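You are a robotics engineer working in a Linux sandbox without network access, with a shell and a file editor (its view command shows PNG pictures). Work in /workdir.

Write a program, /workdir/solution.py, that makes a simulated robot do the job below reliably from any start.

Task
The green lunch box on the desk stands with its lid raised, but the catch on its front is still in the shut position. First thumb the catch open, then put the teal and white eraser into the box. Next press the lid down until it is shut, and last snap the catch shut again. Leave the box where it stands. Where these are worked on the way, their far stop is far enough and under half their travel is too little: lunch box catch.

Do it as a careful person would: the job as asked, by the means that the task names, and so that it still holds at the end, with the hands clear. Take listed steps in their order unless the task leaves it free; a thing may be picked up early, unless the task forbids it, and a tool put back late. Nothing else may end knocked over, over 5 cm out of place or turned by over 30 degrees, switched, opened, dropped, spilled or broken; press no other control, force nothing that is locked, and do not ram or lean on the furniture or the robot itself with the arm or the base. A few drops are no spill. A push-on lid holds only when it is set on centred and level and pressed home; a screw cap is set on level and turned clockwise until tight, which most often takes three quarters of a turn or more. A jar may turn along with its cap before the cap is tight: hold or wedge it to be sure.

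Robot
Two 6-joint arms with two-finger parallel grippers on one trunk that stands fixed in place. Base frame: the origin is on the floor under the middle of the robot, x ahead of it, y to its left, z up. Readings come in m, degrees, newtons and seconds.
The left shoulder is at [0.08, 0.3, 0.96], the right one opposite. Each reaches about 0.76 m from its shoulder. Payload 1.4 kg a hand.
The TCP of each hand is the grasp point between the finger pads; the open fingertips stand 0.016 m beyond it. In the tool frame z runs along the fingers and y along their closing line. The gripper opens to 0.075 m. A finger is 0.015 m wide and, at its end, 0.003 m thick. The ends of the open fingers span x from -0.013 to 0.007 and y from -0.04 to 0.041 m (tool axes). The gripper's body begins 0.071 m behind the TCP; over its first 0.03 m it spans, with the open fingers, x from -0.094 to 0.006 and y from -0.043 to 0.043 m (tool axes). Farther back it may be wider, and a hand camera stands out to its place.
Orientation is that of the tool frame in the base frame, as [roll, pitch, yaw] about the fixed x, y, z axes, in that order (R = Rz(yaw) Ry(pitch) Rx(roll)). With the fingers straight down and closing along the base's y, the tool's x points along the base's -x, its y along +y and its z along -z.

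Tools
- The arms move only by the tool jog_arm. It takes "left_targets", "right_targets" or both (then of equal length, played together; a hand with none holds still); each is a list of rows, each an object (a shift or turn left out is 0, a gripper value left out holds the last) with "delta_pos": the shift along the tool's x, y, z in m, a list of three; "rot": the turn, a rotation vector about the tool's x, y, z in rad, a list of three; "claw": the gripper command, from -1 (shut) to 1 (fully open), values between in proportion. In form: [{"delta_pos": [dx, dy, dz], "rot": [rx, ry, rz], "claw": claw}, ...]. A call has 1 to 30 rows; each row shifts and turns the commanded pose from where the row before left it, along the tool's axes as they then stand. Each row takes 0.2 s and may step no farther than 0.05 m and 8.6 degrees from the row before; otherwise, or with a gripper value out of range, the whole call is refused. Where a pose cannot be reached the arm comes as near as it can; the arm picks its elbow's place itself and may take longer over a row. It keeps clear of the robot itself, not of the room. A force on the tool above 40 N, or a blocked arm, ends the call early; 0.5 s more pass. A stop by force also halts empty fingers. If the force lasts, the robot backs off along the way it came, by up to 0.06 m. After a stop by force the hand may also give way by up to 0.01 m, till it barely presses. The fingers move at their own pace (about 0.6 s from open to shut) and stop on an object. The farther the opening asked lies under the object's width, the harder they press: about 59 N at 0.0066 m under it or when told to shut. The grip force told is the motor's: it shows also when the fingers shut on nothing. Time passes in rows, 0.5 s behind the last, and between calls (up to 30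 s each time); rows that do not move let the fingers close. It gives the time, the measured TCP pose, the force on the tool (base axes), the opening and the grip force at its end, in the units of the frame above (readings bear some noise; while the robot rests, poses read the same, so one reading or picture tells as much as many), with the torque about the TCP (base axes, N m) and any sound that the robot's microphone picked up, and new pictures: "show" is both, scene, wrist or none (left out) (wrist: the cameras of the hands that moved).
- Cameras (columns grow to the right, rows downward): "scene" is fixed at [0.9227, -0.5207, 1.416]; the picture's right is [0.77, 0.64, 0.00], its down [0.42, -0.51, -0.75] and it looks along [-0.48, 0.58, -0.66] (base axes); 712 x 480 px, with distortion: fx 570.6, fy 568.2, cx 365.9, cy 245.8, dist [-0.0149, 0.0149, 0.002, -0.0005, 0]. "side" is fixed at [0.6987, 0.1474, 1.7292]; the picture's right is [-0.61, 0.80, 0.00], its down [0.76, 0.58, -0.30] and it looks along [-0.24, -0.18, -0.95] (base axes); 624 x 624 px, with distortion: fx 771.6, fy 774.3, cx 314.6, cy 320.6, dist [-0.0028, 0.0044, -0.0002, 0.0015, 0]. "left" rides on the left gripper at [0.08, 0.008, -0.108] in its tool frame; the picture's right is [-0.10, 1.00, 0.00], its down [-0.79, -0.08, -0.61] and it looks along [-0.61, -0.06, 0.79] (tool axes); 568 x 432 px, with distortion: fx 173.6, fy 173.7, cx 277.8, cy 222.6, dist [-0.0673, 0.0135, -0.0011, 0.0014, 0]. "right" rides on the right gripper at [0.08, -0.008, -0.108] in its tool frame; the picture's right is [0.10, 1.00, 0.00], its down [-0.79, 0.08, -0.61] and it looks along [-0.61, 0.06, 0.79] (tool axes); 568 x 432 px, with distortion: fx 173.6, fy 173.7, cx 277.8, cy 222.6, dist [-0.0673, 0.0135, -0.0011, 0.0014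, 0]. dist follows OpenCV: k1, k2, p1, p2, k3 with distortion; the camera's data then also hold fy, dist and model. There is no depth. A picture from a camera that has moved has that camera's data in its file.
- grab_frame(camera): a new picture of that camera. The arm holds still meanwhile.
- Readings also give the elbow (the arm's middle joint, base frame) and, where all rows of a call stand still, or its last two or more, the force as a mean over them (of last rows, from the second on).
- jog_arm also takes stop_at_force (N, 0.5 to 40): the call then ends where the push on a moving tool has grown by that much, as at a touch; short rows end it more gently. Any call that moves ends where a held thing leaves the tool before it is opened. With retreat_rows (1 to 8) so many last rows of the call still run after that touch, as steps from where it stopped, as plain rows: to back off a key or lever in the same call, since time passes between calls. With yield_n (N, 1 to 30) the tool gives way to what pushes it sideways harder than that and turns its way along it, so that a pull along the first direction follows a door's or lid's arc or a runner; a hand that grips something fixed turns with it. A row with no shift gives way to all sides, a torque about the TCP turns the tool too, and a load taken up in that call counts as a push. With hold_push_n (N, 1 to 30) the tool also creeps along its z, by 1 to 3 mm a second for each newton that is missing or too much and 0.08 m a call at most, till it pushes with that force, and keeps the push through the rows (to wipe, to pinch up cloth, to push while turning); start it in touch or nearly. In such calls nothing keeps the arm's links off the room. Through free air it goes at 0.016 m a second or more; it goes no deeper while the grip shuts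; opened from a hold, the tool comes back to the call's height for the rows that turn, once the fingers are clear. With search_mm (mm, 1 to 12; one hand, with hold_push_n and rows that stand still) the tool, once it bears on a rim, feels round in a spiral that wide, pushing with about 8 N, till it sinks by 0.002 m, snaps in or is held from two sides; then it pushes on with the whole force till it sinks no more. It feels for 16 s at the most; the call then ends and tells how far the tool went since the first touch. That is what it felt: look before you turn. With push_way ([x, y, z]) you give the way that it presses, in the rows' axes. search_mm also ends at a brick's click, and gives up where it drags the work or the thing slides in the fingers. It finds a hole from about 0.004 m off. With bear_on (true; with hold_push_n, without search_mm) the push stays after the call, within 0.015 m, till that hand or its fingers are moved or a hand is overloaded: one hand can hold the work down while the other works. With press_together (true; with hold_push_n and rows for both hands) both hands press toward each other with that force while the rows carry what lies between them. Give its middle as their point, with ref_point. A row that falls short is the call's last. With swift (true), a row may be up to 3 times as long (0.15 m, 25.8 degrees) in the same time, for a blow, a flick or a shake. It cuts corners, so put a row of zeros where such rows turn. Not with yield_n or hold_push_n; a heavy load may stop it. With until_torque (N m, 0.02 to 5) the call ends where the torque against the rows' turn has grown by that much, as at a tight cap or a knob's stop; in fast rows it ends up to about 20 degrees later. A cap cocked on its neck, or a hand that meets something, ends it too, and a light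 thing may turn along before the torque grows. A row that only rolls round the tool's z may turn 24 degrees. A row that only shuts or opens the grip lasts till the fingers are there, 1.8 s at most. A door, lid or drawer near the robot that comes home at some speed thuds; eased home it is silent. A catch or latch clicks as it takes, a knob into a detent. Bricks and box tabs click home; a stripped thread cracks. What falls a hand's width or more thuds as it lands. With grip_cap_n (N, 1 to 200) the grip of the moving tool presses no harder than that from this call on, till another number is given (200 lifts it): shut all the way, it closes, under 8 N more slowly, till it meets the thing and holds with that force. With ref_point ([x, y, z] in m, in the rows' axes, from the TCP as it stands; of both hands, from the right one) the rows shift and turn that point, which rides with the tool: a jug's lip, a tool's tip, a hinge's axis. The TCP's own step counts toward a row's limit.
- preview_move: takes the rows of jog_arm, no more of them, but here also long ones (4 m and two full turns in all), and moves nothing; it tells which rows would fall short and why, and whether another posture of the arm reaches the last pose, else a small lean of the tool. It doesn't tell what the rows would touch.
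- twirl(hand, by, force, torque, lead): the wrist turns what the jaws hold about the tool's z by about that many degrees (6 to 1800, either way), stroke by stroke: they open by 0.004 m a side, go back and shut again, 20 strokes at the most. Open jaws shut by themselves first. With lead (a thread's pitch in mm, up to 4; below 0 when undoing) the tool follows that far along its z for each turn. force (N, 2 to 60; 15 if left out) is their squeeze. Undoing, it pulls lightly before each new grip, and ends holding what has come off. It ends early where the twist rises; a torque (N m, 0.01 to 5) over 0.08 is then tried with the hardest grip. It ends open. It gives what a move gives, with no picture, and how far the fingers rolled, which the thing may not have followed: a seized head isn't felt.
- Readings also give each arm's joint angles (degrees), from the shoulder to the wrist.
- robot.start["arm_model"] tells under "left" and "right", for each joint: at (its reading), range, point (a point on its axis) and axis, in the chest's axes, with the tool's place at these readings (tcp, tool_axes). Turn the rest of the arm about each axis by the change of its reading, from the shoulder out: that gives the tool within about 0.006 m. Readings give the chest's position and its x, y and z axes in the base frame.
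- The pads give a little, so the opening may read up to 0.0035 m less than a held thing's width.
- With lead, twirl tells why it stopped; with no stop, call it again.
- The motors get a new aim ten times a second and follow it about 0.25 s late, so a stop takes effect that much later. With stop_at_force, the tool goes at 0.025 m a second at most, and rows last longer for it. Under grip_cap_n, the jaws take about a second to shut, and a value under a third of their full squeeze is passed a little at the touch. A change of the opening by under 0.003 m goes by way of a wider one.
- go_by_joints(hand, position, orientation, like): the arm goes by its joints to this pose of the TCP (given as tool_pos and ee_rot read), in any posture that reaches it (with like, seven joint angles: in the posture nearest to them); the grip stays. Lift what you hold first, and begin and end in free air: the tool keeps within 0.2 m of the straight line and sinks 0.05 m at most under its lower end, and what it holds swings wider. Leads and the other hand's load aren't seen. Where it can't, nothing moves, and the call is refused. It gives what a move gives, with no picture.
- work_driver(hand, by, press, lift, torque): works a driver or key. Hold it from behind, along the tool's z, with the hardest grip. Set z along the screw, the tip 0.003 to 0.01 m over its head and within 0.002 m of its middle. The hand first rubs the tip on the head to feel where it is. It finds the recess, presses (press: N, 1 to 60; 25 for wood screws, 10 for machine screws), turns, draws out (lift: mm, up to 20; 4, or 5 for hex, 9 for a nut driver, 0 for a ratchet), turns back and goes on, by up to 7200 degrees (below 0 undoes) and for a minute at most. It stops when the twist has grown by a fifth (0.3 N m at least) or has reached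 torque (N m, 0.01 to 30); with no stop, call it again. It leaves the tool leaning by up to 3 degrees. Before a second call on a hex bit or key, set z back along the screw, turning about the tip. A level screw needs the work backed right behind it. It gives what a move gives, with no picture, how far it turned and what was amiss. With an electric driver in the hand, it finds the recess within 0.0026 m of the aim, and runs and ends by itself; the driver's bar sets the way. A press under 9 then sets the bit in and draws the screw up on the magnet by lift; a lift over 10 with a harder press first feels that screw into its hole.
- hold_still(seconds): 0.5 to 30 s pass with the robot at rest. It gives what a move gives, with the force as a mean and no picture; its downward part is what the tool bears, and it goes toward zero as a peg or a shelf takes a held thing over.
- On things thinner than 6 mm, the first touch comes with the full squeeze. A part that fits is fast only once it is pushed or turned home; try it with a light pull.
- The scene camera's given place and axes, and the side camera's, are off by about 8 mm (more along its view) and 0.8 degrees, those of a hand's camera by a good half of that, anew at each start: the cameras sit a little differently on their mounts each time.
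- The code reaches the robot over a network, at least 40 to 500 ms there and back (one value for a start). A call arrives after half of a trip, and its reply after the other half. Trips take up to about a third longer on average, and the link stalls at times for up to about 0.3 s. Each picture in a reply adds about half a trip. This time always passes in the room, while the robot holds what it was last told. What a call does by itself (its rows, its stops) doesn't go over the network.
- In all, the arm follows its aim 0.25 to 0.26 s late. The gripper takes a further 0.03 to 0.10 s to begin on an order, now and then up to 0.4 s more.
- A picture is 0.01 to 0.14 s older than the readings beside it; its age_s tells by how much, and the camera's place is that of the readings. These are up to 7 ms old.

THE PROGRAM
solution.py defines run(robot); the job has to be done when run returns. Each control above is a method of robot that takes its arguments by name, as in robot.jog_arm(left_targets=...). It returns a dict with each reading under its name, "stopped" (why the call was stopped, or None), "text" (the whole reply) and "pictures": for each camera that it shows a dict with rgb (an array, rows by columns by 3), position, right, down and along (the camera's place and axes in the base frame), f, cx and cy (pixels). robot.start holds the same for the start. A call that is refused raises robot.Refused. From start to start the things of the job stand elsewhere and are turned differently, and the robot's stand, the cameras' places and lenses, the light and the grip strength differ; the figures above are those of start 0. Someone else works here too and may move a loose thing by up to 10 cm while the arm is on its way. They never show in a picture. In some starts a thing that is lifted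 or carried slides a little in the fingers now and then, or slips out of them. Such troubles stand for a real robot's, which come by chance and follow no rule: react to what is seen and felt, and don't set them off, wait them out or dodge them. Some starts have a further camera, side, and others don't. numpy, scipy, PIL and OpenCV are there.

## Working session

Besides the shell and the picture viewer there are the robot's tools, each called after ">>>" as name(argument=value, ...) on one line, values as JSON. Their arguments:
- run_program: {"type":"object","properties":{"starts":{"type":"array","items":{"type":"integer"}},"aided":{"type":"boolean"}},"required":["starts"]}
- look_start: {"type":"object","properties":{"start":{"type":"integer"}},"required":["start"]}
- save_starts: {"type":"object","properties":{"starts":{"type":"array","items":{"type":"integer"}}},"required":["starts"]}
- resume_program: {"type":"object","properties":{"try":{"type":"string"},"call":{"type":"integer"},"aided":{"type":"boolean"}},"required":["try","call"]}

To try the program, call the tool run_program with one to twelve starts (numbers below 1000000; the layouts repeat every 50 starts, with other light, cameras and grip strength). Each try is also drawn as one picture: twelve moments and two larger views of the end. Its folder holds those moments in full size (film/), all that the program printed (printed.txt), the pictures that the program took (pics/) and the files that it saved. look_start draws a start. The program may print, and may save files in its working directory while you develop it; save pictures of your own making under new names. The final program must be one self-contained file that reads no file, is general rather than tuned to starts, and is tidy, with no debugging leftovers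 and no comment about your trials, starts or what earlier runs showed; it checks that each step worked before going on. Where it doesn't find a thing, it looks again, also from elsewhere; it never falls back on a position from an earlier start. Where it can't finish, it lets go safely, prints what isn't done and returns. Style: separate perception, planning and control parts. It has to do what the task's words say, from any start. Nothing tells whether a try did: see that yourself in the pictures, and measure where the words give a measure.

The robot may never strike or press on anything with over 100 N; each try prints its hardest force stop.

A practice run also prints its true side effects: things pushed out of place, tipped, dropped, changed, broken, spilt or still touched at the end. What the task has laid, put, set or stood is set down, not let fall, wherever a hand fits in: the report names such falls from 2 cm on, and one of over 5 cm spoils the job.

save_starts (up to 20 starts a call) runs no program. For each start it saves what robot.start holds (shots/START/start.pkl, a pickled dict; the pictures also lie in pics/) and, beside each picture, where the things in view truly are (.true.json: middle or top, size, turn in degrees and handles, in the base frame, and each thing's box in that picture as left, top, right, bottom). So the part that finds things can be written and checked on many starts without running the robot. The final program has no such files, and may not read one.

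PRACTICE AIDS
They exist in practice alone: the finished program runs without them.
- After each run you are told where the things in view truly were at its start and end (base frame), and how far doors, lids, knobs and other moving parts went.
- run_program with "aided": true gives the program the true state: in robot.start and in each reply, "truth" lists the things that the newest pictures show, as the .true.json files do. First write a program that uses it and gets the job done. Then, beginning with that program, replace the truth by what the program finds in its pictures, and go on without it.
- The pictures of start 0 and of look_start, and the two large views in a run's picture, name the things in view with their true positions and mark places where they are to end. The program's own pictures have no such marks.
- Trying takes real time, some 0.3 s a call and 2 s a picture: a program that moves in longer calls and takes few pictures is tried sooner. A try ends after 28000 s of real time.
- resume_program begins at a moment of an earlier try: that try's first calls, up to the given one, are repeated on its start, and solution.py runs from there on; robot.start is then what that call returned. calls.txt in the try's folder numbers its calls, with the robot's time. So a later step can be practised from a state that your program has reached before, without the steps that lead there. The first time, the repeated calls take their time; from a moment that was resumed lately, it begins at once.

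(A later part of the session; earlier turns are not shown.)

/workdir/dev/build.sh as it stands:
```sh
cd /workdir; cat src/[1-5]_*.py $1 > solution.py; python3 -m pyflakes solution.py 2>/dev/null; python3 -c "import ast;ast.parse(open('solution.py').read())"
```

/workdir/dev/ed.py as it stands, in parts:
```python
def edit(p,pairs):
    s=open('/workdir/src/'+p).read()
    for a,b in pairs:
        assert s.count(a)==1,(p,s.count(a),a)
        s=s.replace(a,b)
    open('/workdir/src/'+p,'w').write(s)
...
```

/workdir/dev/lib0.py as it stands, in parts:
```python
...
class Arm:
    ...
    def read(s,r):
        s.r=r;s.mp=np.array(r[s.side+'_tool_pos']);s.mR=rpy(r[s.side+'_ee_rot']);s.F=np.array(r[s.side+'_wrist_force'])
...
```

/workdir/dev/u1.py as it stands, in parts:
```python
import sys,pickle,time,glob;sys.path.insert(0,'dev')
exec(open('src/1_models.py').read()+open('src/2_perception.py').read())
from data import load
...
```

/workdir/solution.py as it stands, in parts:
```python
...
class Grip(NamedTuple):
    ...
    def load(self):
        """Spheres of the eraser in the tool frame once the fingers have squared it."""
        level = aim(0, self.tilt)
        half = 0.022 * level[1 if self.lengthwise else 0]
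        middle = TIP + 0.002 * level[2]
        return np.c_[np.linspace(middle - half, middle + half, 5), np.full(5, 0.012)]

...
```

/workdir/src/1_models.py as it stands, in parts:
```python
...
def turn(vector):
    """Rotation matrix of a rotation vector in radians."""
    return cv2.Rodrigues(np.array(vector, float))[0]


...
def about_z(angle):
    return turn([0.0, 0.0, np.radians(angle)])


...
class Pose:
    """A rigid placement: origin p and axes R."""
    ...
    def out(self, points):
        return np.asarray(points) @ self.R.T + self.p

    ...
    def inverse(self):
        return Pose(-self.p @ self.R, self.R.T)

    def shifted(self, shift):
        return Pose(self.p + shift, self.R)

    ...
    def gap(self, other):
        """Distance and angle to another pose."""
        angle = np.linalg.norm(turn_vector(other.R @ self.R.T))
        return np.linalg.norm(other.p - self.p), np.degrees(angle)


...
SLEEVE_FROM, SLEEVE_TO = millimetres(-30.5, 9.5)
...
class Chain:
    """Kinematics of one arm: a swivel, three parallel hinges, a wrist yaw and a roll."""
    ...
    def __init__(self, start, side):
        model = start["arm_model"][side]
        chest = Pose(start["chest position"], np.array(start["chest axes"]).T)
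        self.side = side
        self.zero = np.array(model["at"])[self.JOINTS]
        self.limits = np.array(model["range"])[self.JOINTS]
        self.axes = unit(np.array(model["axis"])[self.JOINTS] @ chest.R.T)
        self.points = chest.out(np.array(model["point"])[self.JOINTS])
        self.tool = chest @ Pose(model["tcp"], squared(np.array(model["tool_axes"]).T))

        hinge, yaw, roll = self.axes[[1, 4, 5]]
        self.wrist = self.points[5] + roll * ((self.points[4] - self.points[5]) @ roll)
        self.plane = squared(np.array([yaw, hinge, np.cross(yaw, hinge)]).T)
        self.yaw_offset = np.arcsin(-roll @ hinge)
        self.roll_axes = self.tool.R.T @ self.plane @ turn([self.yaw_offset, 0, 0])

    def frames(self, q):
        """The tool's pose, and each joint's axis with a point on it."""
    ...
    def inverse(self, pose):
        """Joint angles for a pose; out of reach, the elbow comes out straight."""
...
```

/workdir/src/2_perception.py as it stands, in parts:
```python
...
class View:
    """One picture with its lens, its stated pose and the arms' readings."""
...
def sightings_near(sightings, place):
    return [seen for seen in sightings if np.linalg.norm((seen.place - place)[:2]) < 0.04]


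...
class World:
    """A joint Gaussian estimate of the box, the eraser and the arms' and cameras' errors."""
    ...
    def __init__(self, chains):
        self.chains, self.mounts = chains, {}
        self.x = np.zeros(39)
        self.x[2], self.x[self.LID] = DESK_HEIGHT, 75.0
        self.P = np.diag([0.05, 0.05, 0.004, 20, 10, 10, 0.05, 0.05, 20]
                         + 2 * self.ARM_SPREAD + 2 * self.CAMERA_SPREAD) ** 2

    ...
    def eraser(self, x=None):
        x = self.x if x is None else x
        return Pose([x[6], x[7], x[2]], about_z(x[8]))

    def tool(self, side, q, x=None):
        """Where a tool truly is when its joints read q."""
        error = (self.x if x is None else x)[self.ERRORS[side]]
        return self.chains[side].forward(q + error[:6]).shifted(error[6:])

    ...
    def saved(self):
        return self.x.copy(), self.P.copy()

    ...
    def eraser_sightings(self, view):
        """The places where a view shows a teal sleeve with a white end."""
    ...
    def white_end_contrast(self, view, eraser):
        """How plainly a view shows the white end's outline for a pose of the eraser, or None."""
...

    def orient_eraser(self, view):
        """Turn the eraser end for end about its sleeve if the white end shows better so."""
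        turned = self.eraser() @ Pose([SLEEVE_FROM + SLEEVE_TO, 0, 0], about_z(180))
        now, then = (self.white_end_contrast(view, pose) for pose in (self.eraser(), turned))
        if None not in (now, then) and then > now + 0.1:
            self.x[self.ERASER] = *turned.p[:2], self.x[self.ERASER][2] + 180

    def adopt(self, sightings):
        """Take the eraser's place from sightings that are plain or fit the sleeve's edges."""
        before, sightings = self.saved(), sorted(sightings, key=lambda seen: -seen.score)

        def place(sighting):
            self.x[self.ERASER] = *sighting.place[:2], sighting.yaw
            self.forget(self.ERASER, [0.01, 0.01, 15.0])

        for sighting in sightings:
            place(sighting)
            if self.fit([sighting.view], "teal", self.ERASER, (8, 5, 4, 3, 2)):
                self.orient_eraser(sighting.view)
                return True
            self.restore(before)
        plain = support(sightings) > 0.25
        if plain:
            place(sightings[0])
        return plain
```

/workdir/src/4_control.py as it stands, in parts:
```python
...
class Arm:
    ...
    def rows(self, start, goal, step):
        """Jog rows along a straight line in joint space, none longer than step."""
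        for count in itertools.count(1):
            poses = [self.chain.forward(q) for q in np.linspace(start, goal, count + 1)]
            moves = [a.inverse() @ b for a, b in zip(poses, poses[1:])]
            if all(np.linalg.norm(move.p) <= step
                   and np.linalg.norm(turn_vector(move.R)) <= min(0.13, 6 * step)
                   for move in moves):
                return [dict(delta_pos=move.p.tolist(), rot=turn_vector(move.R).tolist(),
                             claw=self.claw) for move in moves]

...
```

View /workdir/dev/m1.png

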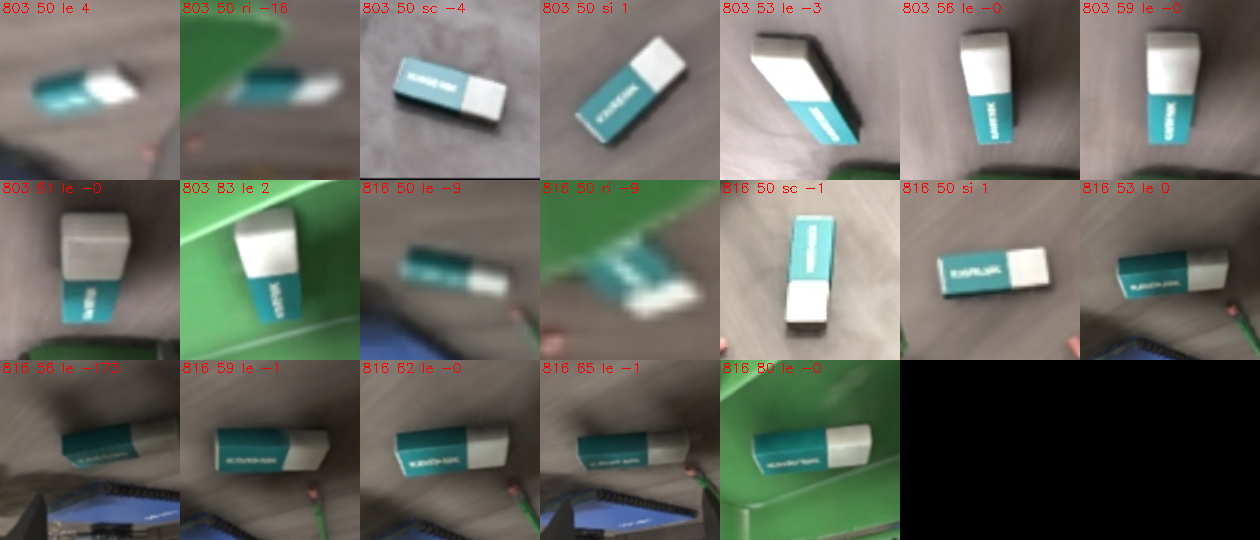

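```bash
cd /workdir && cp -r src dev/src_v6 && python3 - <<'E'
exec(open('dev/ed.py').read())
edit('2_perception.py',[
('''    def orient_eraser(self, view):
        """Turn the eraser end for end about its sleeve if the white end shows better so."""
        turned = self.eraser() @ Pose([SLEEVE_FROM + SLEEVE_TO, 0, 0], about_z(180))
        now, then = (self.white_end_contrast(view, pose) for pose in (self.eraser(), turned))
        if None not in (now, then) and then > now + 0.1:
            self.x[self.ERASER] = *turned.p[:2], self.x[self.ERASER][2] + 180
''','''    def orient_eraser(self, view, earlier):
        """Turn the eraser end for end about its sleeve if the white end shows better so.

        Shade or glare may hide that end, so earlier views count while the sleeve stays put.
        """
        turned = self.eraser() @ Pose([SLEEVE_FROM + SLEEVE_TO, 0, 0], about_z(180))
        now, then = (self.white_end_contrast(view, pose) for pose in (self.eraser(), turned))
        evidence = 0.1 if None in (now, then) else 0.1 + now - then
        for sign, pose in ((1, self.eraser()), (-1, turned)):
            if np.all(np.less(earlier.gap(pose), (0.02, 25))):
                evidence += sign * self.white_end_evidence
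        if evidence < 0:
            self.x[self.ERASER] = *turned.p[:2], self.x[self.ERASER][2] + 180
        self.white_end_evidence = min(abs(evidence), 1.0)
'''),
('''        before, sightings = self.saved(), sorted(sightings, key=lambda seen: -seen.score)
''','''        before, earlier = self.saved(), self.eraser()
        sightings = sorted(sightings, key=lambda seen: -seen.score)
'''),
('''                self.orient_eraser(sighting.view)
''','''                self.orient_eraser(sighting.view, earlier)
'''),
('''            place(sightings[0])
''','''            place(sightings[0])
            self.orient_eraser(sightings[0].view, earlier)
'''),
('''        self.chains, self.mounts = chains, {}
''','''        self.chains, self.mounts = chains, {}
        self.white_end_evidence = 0.0
''')])
edit('1_models.py',[
('''        self.roll_axes = self.tool.R.T @ self.plane @ turn([self.yaw_offset, 0, 0])
''','''        self.roll_axes = self.tool.R.T @ self.plane @ turn([self.yaw_offset, 0, 0])
        self.straight_elbow = self.inverse(self.tool.shifted([2.0, 0.0, 0.0]))[2]
''')])
edit('4_control.py',[
('''        """Jog rows along a straight line in joint space, none longer than step."""
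        for count in itertools.count(1):
''','''        """Jog rows along a straight line in joint space, none longer than step.

        A nearly straight elbow turns far for a short step and would set the arm swinging,
        so the rows are the shorter the less it is bent.
        """
        bend = max(min(start[2], goal[2]) - self.chain.straight_elbow, 10.0)
        for count in itertools.count(1 + int(abs(goal[2] - start[2]) / (6 * step * bend))):
''')])
E
sh dev/build.sh; cp solution.py dev/cand.py; cp dev/solution_v6.py solution.py
cat > dev/z3.py <<'E'
import pickle,sys,glob,numpy as np
sys.path.insert(0,'/workdir/dev');import cand,solution_v6
part=int(sys.argv[1]);n=0;bad={'old':0,'new':0}
for f in sorted(glob.glob('runs/*/log.pkl'))[part::2]:
    try: d=pickle.load(open(f,'rb'))
    except Exception as e: continue
    E=[e for e in d['log'] if e['kind']=='eraser' and e['views'] and 'eraser' in e['truth'] and len(e['x'])==39]
    for tag,M in (('old',solution_v6),('new',cand)):
        w=M.World({s:M.Chain(d['start'],s) for s in M.SIDES});out=[]
        for e in E:
            w.mounts={k:M.Pose(*m) for k,m in e['mounts'].items()};T=e['truth']['eraser'];keep=w.x[6:9].copy()
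            w.x,w.P=e['x'].copy(),e['P'].copy();w.x[6:9]=keep
            S=[s for v in e['views'] for s in M.sightings_near(w.eraser_sightings(M.View(**v)),np.array(T['centre']))]
            if w.adopt(S):
                err=(w.x[8]-T['yaw']+180)%360-180;out.append((e['n'],round(err)));n+=tag=='old'
        k=sum(abs(o[1])>90 for o in out);bad[tag]+=k
        if k: print(f,tag,out,flush=True)
print('looks',n,bad)
E
(OMP_NUM_THREADS=1 python3 dev/z3.py 0 > /tmp/z0.txt 2>&1 & OMP_NUM_THREADS=1 python3 dev/z3.py 1 > /tmp/z1.txt 2>&1; wait); cat /tmp/z0.txt /tmp/z1.txt
```

```text
Traceback (most recent call last):
  File "/workdir/dev/z3.py", line 7, in <module>
    E=[e for e in d['log'] if e['kind']=='eraser' and e['views'] and 'eraser' in e['truth'] and len(e['x'])==39]
                  ~^^^^^^^
TypeError: list indices must be integers or slices, not str
Traceback (most recent call last):
  File "/workdir/dev/z3.py", line 7, in <module>
    E=[e for e in d['log'] if e['kind']=='eraser' and e['views'] and 'eraser' in e['truth'] and len(e['x'])==39]
                  ~^^^^^^^
TypeError: list indices must be integers or slices, not str
```

```bash
cd /workdir && sed -i "s/^    E=\[e for/    if not isinstance(d,dict): continue\n    E=[e for/" dev/z3.py && (OMP_NUM_THREADS=1 python3 dev/z3.py 0 > /tmp/z0.txt 2>&1 & OMP_NUM_THREADS=1 python3 dev/z3.py 1 > /tmp/z1.txt 2>&1; wait); cat /tmp/z0.txt /tmp/z1.txt; ls runs/*/log.pkl | tr '\n' ' ' | sed 's/runs\///g;s/\/log.pkl//g'
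```

```text
runs/061_start816/log.pkl old [(50, 1), (53, -12), (56, -173), (59, -1), (62, 0), (65, -1), (80, 0)]
looks 28 {'old': 1, 'new': 0}
runs/061_start803/log.pkl old [(50, 1), (53, 177), (56, 0), (59, 0), (61, 0), (83, 2)]
runs/061_start803/log.pkl new [(50, 1), (53, 177), (56, 0), (59, 0), (61, 0), (83, 2)]
looks 35 {'old': 1, 'new': 1}
003_start8 004_start0 004_start1 004_start10 004_start16 004_start24 004_start28 004_start3 004_start5 005_start8 006_start8 007_start8 008_start8 009_start8 011_start0 011_start16 013_start10 013_start11 013_start21 013_start24 013_start26 013_start27 014_start8 019_start24 034_start44 034_start46 034_start8 035_start44 035_start46 036_start43 042_start615 043_start615 044_start615 047_start143 047_start144 047_start146 047_start161 047_start171 047_start177 047_start178 047_start194 047_start198 047_start615 059_start143 059_start144 059_start146 059_start178 059_start198 059_start721 061_start803 061_start816 061_start817 
```

```bash
cd /workdir && sh dev/build.sh dev/dbg.py
```

```text
(no output)
```

>>> run_program(starts=[817,816,803,844,846,821], aided=true)

```text
start 817: the program ran to its end; ended at 253 s after 150 calls; force stops 0; side effects: none; picture: runs/067_start817/film.png
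truly, at the start (base frame, m): lunch box catch middle [0.456, -0.19, 0.807], turned to 0.0 degrees (shut 0.0, open 80.0); eraser middle [0.577, 0.029, 0.766], turned -115.0 degrees; lunch box middle [0.533, -0.203, 0.781], turned -100.0 degrees; lunch box lid middle [0.606, -0.216, 0.881], turned to 75.0 degrees (shut 0.0, open 105.0); coin middle [0.7, 0.2, 0.761], turned -90.0 degrees; tumbler middle [0.73, -0.32, 0.806], turned -90.0 degrees; rear wheel middle [0.739, 0.36, 0.766], turned to 0.0 degrees (shut 0.0, open 360.0); toy car middle [0.746, 0.34, 0.773], turned -70.0 degrees; front wheel middle [0.753, 0.32, 0.766], turned to 0.0 degrees (shut 0.0, open 360.0); coin middle [0.78, 0.2, 0.761], turned -90.0 degrees; sponge middle [0.72, -0.56, 0.778]; coin middle [0.79, 0.145, 0.761], turned -90.0 degrees; water bottle middle [0.83, -0.42, 0.866], turned -90.0 degrees
truly, at the end (base frame, m): lunch box catch middle [0.456, -0.189, 0.807], turned to 0.0 degrees (shut 0.0, open 80.0); lunch box middle [0.533, -0.203, 0.781], turned -100.0 degrees; lunch box lid middle [0.53, -0.203, 0.827], turned to -0.0 degrees (shut 0.0, open 105.0); tumbler middle [0.73, -0.32, 0.806], turned -90.0 degrees; coin middle [0.7, 0.2, 0.761], turned -90.0 degrees; rear wheel middle [0.739, 0.36, 0.766], turned to 0.0 degrees (shut 0.0, open 360.0)
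truly, parts that move: lunch box catch turns from 0 (shut) to 80 (open) degrees: 0 at the start, 0 to 80 on the way, 0 at the end; lunch box lid turns from 0 (shut) to 105 (open) degrees: 75 at the start, -0 to 105 on the way, -0 at the end; rear wheel turns from 0 (shut) to 360 (open) degrees: 0 at the start, 0 to 0 on the way, 0 at the end; front wheel turns from 0 (shut) to 360 (open) degrees: 0 at the start, 0 to 0 on the way, 0 at the end
Done: the eraser is in the lunch box, and lid and catch are shut.
sounds ['102click', '134click'] calls 150 real 163

start 816: the program ran to its end; ended at 238 s after 152 calls; force stops 0; side effects: none; picture: runs/067_start816/film.png
truly, at the start (base frame, m): lunch box catch middle [0.465, -0.104, 0.807], turned to 0.0 degrees (shut 0.0, open 80.0); eraser middle [0.668, 0.051, 0.766], turned 57.0 degrees; lunch box middle [0.542, -0.12, 0.781], turned -102.0 degrees; lunch box lid middle [0.614, -0.135, 0.881], turned to 75.0 degrees (shut 0.0, open 105.0); rear wheel middle [0.743, 0.369, 0.766], turned to 0.0 degrees (shut 0.0, open 360.0); toy car middle [0.75, 0.349, 0.773], turned -70.0 degrees; coin middle [0.75, 0.25, 0.761], turned -90.0 degrees; front wheel middle [0.757, 0.329, 0.766], turned to 0.0 degrees (shut 0.0, open 360.0); tumbler middle [0.78, -0.27, 0.806], turned -90.0 degrees; sponge middle [0.77, -0.51, 0.778]
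truly, at the end (base frame, m): lunch box catch middle [0.465, -0.103, 0.807], turned to 0.0 degrees (shut 0.0, open 80.0); lunch box middle [0.541, -0.12, 0.781], turned -102.0 degrees; lunch box lid middle [0.538, -0.12, 0.827], turned to -0.0 degrees (shut 0.0, open 105.0); rear wheel middle [0.743, 0.369, 0.766], turned to 0.0 degrees (shut 0.0, open 360.0); toy car middle [0.75, 0.349, 0.773], turned -70.0 degrees
truly, parts that move: lunch box catch turns from 0 (shut) to 80 (open) degrees: 0 at the start, 0 to 80 on the way, 0 at the end; lunch box lid turns from 0 (shut) to 105 (open) degrees: 75 at the start, -0 to 105 on the way, -0 at the end; rear wheel turns from 0 (shut) to 360 (open) degrees: 0 at the start, 0 to 0 on the way, 0 at the end; front wheel turns from 0 (shut) to 360 (open) degrees: 0 at the start, 0 to 0 on the way, 0 at the end
Done: the eraser is in the lunch box, and lid and catch are shut.
sounds ['103click', '136click'] calls 152 real 155

start 803: the program ran to its end; ended at 299 s after 156 calls; force stops 0; side effects: none; picture: runs/067_start803/film.png
truly, at the start (base frame, m): lunch box catch middle [0.531, -0.1, 0.807], turned to 0.0 degrees (shut 0.0, open 80.0); eraser middle [0.655, 0.1, 0.766], turned 101.0 degrees; lunch box middle [0.609, -0.1, 0.781], turned -90.0 degrees; lunch box lid middle [0.683, -0.1, 0.881], turned to 75.0 degrees (shut 0.0, open 105.0); coin middle [0.7, 0.25, 0.761], turned -90.0 degrees; tumbler middle [0.73, -0.27, 0.806], turned -90.0 degrees; toy car middle [0.759, 0.39, 0.773], turned -70.0 degrees; rear wheel middle [0.752, 0.41, 0.766], turned to 0.0 degrees (shut 0.0, open 360.0); front wheel middle [0.766, 0.37, 0.766], turned to 0.0 degrees (shut 0.0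, open 360.0); sponge middle [0.72, -0.51, 0.778]; coin middle [0.78, 0.25, 0.761], turned -90.0 degrees; coin middle [0.79, 0.195, 0.761], turned -90.0 degrees; water bottle middle [0.83, -0.37, 0.866], turned -90.0 degrees; lid middle [0.83, -0.37, 0.97], turned -90.0 degrees
truly, at the end (base frame, m): lunch box catch middle [0.531, -0.099, 0.807], turned to 0.0 degrees (shut 0.0, open 80.0); lunch box middle [0.609, -0.099, 0.781], turned -90.0 degrees; lunch box lid middle [0.606, -0.099, 0.827], turned to -0.0 degrees (shut 0.0, open 105.0); coin middle [0.7, 0.25, 0.761], turned -90.0 degrees; tumbler middle [0.73, -0.27, 0.806], turned -90.0 degrees; sponge middle [0.72, -0.51, 0.778]
truly, parts that move: lunch box catch turns from 0 (shut) to 80 (open) degrees: 0 at the start, 0 to 80 on the way, 0 at the end; lunch box lid turns from 0 (shut) to 105 (open) degrees: 75 at the start, -0 to 105 on the way, -0 at the end; rear wheel turns from 0 (shut) to 360 (open) degrees: 0 at the start, 0 to 0 on the way, 0 at the end; front wheel turns from 0 (shut) to 360 (open) degrees: 0 at the start, 0 to 0 on the way, 0 at the end; radio volume knob turns from 0 (shut) to 270 (open) degrees: 0 at the start, 0 to 0 on the way, 0 at the end; radio tuning knob turns from 0 (shut) to 270 (open) degrees: 0 at the start, 0 to 0 on the way, 0 at the end; right hutch drawer slides from 0 (shut) to 150 (open) mm: 0 at the start, 0 to 0 on the way, 0 at the end
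Done: the eraser is in the lunch box, and lid and catch are shut.
sounds ['103click', '140click'] calls 156 real 186

start 844: the program ran to its end; ended at 243 s after 151 calls; force stops 0; side effects: none; picture: runs/067_start844/film.png
truly, at the start (base frame, m): lunch box catch middle [0.549, -0.219, 0.807], turned to 0.0 degrees (shut 0.0, open 80.0); eraser middle [0.526, 0.109, 0.766], turned -12.0 degrees; lunch box middle [0.627, -0.217, 0.781], turned -88.0 degrees; lunch box lid middle [0.701, -0.215, 0.881], turned to 75.0 degrees (shut 0.0, open 105.0); coin middle [0.75, 0.2, 0.761], turned -90.0 degrees; tumbler middle [0.78, -0.32, 0.806], turned -90.0 degrees; rear wheel middle [0.791, 0.36, 0.766], turned to 0.0 degrees (shut 0.0, open 360.0); toy car middle [0.798, 0.34, 0.773], turned -70.0 degrees; front wheel middle [0.805, 0.32, 0.766], turned to 0.0 degrees (shut 0.0, open 360.0)
truly, at the end (base frame, m): lunch box catch middle [0.547, -0.218, 0.807], turned to 0.0 degrees (shut 0.0, open 80.0); lunch box middle [0.625, -0.217, 0.781], turned -89.0 degrees; lunch box lid middle [0.622, -0.217, 0.827], turned to -0.0 degrees (shut 0.0, open 105.0)
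truly, parts that move: lunch box catch turns from 0 (shut) to 80 (open) degrees: 0 at the start, 0 to 80 on the way, 0 at the end; lunch box lid turns from 0 (shut) to 105 (open) degrees: 75 at the start, -0 to 105 on the way, -0 at the end; rear wheel turns from 0 (shut) to 360 (open) degrees: 0 at the start, 0 to 0 on the way, 0 at the end; front wheel turns from 0 (shut) to 360 (open) degrees: 0 at the start, 0 to 0 on the way, 0 at the end; right hutch drawer slides from 0 (shut) to 150 (open) mm: 0 at the start, 0 to 0 on the way, 0 at the end; radio tuning knob turns from 0 (shut) to 270 (open) degrees: 0 at the start, 0 to 0 on the way, 0 at the end; radio volume knob turns from 0 (shut) to 270 (open) degrees: 0 at the start, 0 to 0 on the way, 0 at the end
Done: the eraser is in the lunch box, and lid and catch are shut.
sounds ['102click', '135click'] calls 151 real 163

start 846: the program ran to its end; ended at 361 s after 186 calls; force stops 0; side effects: none; picture: runs/067_start846/film.png
truly, at the start (base frame, m): lunch box catch middle [0.54, -0.284, 0.807], turned to 0.0 degrees (shut 0.0, open 80.0); eraser middle [0.691, 0.085, 0.766], turned -70.0 degrees; lunch box middle [0.618, -0.274, 0.781], turned -83.0 degrees; lunch box lid middle [0.691, -0.265, 0.881], turned to 75.0 degrees (shut 0.0, open 105.0); coin middle [0.75, 0.2, 0.761], turned -90.0 degrees; tumbler middle [0.78, -0.32, 0.806], turned -90.0 degrees; rear wheel middle [0.782, 0.36, 0.766], turned to 0.0 degrees (shut 0.0, open 360.0); toy car middle [0.789, 0.34, 0.773], turned -70.0 degrees; front wheel middle [0.796, 0.32, 0.766], turned to 0.0 degrees (shut 0.0, open 360.0)
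truly, at the end (base frame, m): lunch box catch middle [0.54, -0.284, 0.807], turned to 0.0 degrees (shut 0.0, open 80.0); lunch box middle [0.618, -0.274, 0.781], turned -83.0 degrees; lunch box lid middle [0.615, -0.274, 0.827], turned to -0.0 degrees (shut 0.0, open 105.0)
truly, parts that move: lunch box catch turns from 0 (shut) to 80 (open) degrees: 0 at the start, 0 to 80 on the way, 0 at the end; lunch box lid turns from 0 (shut) to 105 (open) degrees: 75 at the start, -0 to 105 on the way, -0 at the end; rear wheel turns from 0 (shut) to 360 (open) degrees: 0 at the start, 0 to 0 on the way, 0 at the end; front wheel turns from 0 (shut) to 360 (open) degrees: 0 at the start, 0 to 0 on the way, 0 at the end; radio tuning knob turns from 0 (shut) to 270 (open) degrees: 0 at the start, 0 to 0 on the way, 0 at the end; desk fan vanes turns from 0 (shut) to 180 (open) degrees: 0 at the start, 0 to 0 on the way, 0 at the end; right hutch drawer slides from 0 (shut) to 150 (open) mm: 0 at the start, 0 to 0 on the way, 0 at the end; radio volume knob turns from 0 (shut) to 270 (open) degrees: 0 at the start, 0 to 0 on the way, 0 at the end
Done: the eraser is in the lunch box, and lid and catch are shut.
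sounds ['137click', '170click'] calls 186 real 215

start 821: the program ran to its end; ended at 236 s after 156 calls; force stops 0; side effects: none; picture: runs/067_start821/film.png
truly, at the start (base frame, m): lunch box catch middle [0.501, -0.191, 0.807], turned to 0.0 degrees (shut 0.0, open 80.0); eraser middle [0.444, 0.042, 0.766], turned -118.0 degrees; lunch box middle [0.579, -0.189, 0.781], turned -89.0 degrees; lunch box lid middle [0.653, -0.187, 0.881], turned to 75.0 degrees (shut 0.0, open 105.0); coin middle [0.7, 0.2, 0.761], turned -90.0 degrees; tumbler middle [0.73, -0.32, 0.806], turned -90.0 degrees; toy car middle [0.75, 0.34, 0.773], turned -70.0 degrees; front wheel middle [0.757, 0.32, 0.766], turned to 0.0 degrees (shut 0.0, open 360.0); coin middle [0.78, 0.2, 0.761], turned -90.0 degrees; sponge middle [0.72, -0.56, 0.778]; coin middle [0.79, 0.145, 0.761], turned -90.0 degrees
truly, at the end (base frame, m): lunch box catch middle [0.5, -0.191, 0.807], turned to 0.0 degrees (shut 0.0, open 80.0); lunch box middle [0.578, -0.19, 0.781], turned -89.0 degrees; lunch box lid middle [0.575, -0.19, 0.827], turned to -0.0 degrees (shut 0.0, open 105.0); coin middle [0.7, 0.2, 0.761], turned -90.0 degrees; tumbler middle [0.73, -0.32, 0.806], turned -90.0 degrees; toy car middle [0.75, 0.34, 0.773], turned -70.0 degrees
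truly, parts that move: lunch box catch turns from 0 (shut) to 80 (open) degrees: 0 at the start, 0 to 80 on the way, 0 at the end; lunch box lid turns from 0 (shut) to 105 (open) degrees: 75 at the start, -0 to 105 on the way, -0 at the end; front wheel turns from 0 (shut) to 360 (open) degrees: 0 at the start, 0 to 0 on the way, 0 at the end; rear wheel turns from 0 (shut) to 360 (open) degrees: 0 at the start, 0 to 0 on the way, 0 at the end; right hutch drawer slides from 0 (shut) to 150 (open) mm: 0 at the start, 0 to 0 on the way, 0 at the end; radio volume knob turns from 0 (shut) to 270 (open) degrees: 0 at the start, 0 to 0 on the way, 0 at the end; radio tuning knob turns from 0 (shut) to 270 (open) degrees: 0 at the start, 0 to 0 on the way, 0 at the end
Done: the eraser is in the lunch box, and lid and catch are shut.
sounds ['106click', '140click'] calls 156 real 164
```

```bash
cd /workdir && for r in 817 816 846; do echo == $r; grep "ERASER\| se\.pick" runs/067_start$r/trace.txt | cut -c1-120 | head -22; done; for r in 803 844 821; do grep ERASER runs/067_start$r/trace.txt | tail -1; done; sh dev/build.sh && cp solution.py dev/solution_v7.py && awk 'length>100' solution.py | wc -l; grep -n "truth\|open(\|pickle" solution.py
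```

```text
== 817
  51 ERASER[7] True le:0.44 ri:0.40 sc:0.46 si:0.45 sc6/21 at 577,23,241 ([0.577, 0.029, 0.766], -115.0, 0)
52 90s r se.pick.close_in.travel (-1,241,85 a58 t36 r0) F [ 0  1 -1] op 52
  54 ERASER[9] True ri:0.48 ri9/24 at 582,26,246 ([0.577, 0.029, 0.766], -115.0, 0)
55 97s r se.pick.close_in (5,243,36 a62 t35 r-0) F [0 0 0] op 52
  56 ERASER[12] True ri:0.48 ri9/27 at 584,25,246 ([0.577, 0.029, 0.766], -115.0, 0)
57 100s r se.pick.lower (5,241,23 a62 t35 r0) F [0 1 0] op 52
58 102s r se.pick.lower (5,242,6 a62 t35 r0) F [ 2  3 -4] op 52
60 109s r se.pick (8,242,73 a61 t35 r-1) F [0 0 0] op 21
61 110s r se.pick (2,238,51 a63 t34 r1) F [-1 -1  2] op 21
62 112s r se.pick (3,242,60 a63 t35 r1) F [ 0 -1  2] op 21
63 113s r se.pick (9,244,74 a62 t36 r-0) F [ 1  1 -1] op 21
  76 ERASER[15] True ri:0.46 ri8/22 at 534,-207,189 ([0.524, -0.204, 0.77], -170.0, 0)
== 816
  50 ERASER[7] True le:0.43 ri:0.38 sc:0.28 si:0.46 si9/20 at 661,46,58 ([0.668, 0.051, 0.766], 57.0, 0)
51 82s l se.pick.close_in.travel (89,191,83 a-20 t45 r-0) F [ 1 -1 -1] op 75
  53 ERASER[9] True le:0.49 le2/29 at 666,46,45 ([0.668, 0.051, 0.766], 57.0, 0)
54 88s l se.pick.close_in (91,192,37 a-33 t45 r-0) F [0 0 0] op 75
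55 90s l se.pick.close_in (90,191,32 a-33 t45 r-0) F [0 0 0] op 75
56 91s l se.pick.close_in (94,192,33 a-32 t45 r0) F [-1  0  2] op 75
  57 ERASER[11] True le:0.50 le10/30 at 665,50,423 ([0.668, 0.051, 0.766], 57.0, 0)
58 95s l se.pick.lower (88,198,18 a-14 t44 r0) F [-1  0  2] op 75
59 96s l se.pick.lower (92,196,29 a-14 t45 r-0) F [0 0 1] op 75
60 98s l se.pick.lower (90,197,21 a-14 t45 r-0) F [0 0 0] op 75
61 99s l se.pick.lower (88,197,22 a-14 t44 r0) F [-1  0  2] op 75
62 101s l se.pick.lower (90,196,2 a-15 t45 r-0) F [ 4 -1 -4] op 75
64 107s l se.pick (89,196,61 a-15 t45 r-0) F [-3  1  4] op 62
65 108s l se.pick (89,196,66 a-15 t45 r-0) F [-1  1  2] op 62
  77 ERASER[14] True le:0.43 le10/30 at 553,-129,44 ([0.555, -0.122, 0.77], 44.0, 0)
== 846
  52 ERASER[7] True le:0.47 ri:0.48 sc:0.52 si:0.44 sc9/14 at 687,89,291 ([0.691, 0.085, 0.766], -70.0, 0)
54 107s l se.pick.close_in.travel (122,345,79 a-51 t46 r0) F [-1  1  0] op 57
  56 ERASER[9] True le:0.55 le10/27 at 691,88,291 ([0.691, 0.085, 0.766], -70.0, 0)
57 114s l se.pick.close_in.travel (122,347,74 a-56 t49 r-1) F [0 0 2] op 56
  59 ERASER[11] True le:0.52 le7/30 at 689,91,295 ([0.691, 0.085, 0.766], -70.0, 0)
60 122s l se.pick.close_in (122,349,32 a-52 t50 r-0) F [0 0 0] op 56
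  61 ERASER[13] True le:0.41 le9/31 at 686,90,291 ([0.691, 0.085, 0.766], -70.0, 0)
62 125s l se.pick.lower (123,349,29 a-56 t50 r0) F [ 0  0 -1] op 56
63 126s l se.pick.lower (121,348,21 a-56 t50 r0) F [0 0 0] op 56
64 128s l se.pick.lower (123,349,28 a-56 t50 r0) F [-1  1  1] op 56
65 130s l se.pick.lower (122,348,26 a-56 t50 r0) F [ 0  0 -1] op 56
66 132s l se.pick.lower (121,349,2 a-56 t50 r-0) F [ 2 -1 -2] op 56
68 139s l se.pick (121,350,63 a-57 t50 r-0) F [-1  1  1] op 21
  85 ERASER[16] True le:0.56 le10/23 at 589,-93,-6 ([0.594, -0.094, 0.766], -7.0, 0)
86 175s l se.pick.take_turn.park (-199,664,160 a-11 t10 r1) F [ 0  0 -2] op 38
88 182s r se.pick.close_in.travel (3,183,85 a-10 t31 r1) F [ 0  0 -1] op 46
  90 ERASER[18] True ri:0.53 ri8/25 at 591,-95,-6 ([0.594, -0.094, 0.766], -7.0, 0)
91 188s r se.pick.close_in (1,179,33 a-11 t30 r-0) F [ 1  0 -2] op 46
  92 ERASER[20] True ri:0.53 ri10/27 at 592,-95,-6 ([0.594, -0.094, 0.766], -7.0, 0)
93 191s r se.pick.lower (1,181,22 a-11 t30 r-0) F [ 1  0 -2] op 46
94 193s r se.pick.lower (3,181,22 a-10 t30 r1) F [0 0 1] op 46
95 195s r se.pick.lower (3,182,2 a-11 t30 r0) F [ 2  0 -3] op 46
  76 ERASER[14] True le:0.42 le8/19 at 618,-65,161 ([0.614, -0.061, 0.77], 160.0, 0)
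  75 ERASER[14] True ri:0.41 ri7/23 at 633,-239,3 ([0.621, -0.237, 0.77], 6.0, 0)
  80 ERASER[20] True ri:0.42 ri7/22 at 584,-187,193 ([0.573, -0.192, 0.77], -168.0, 0)
0
```

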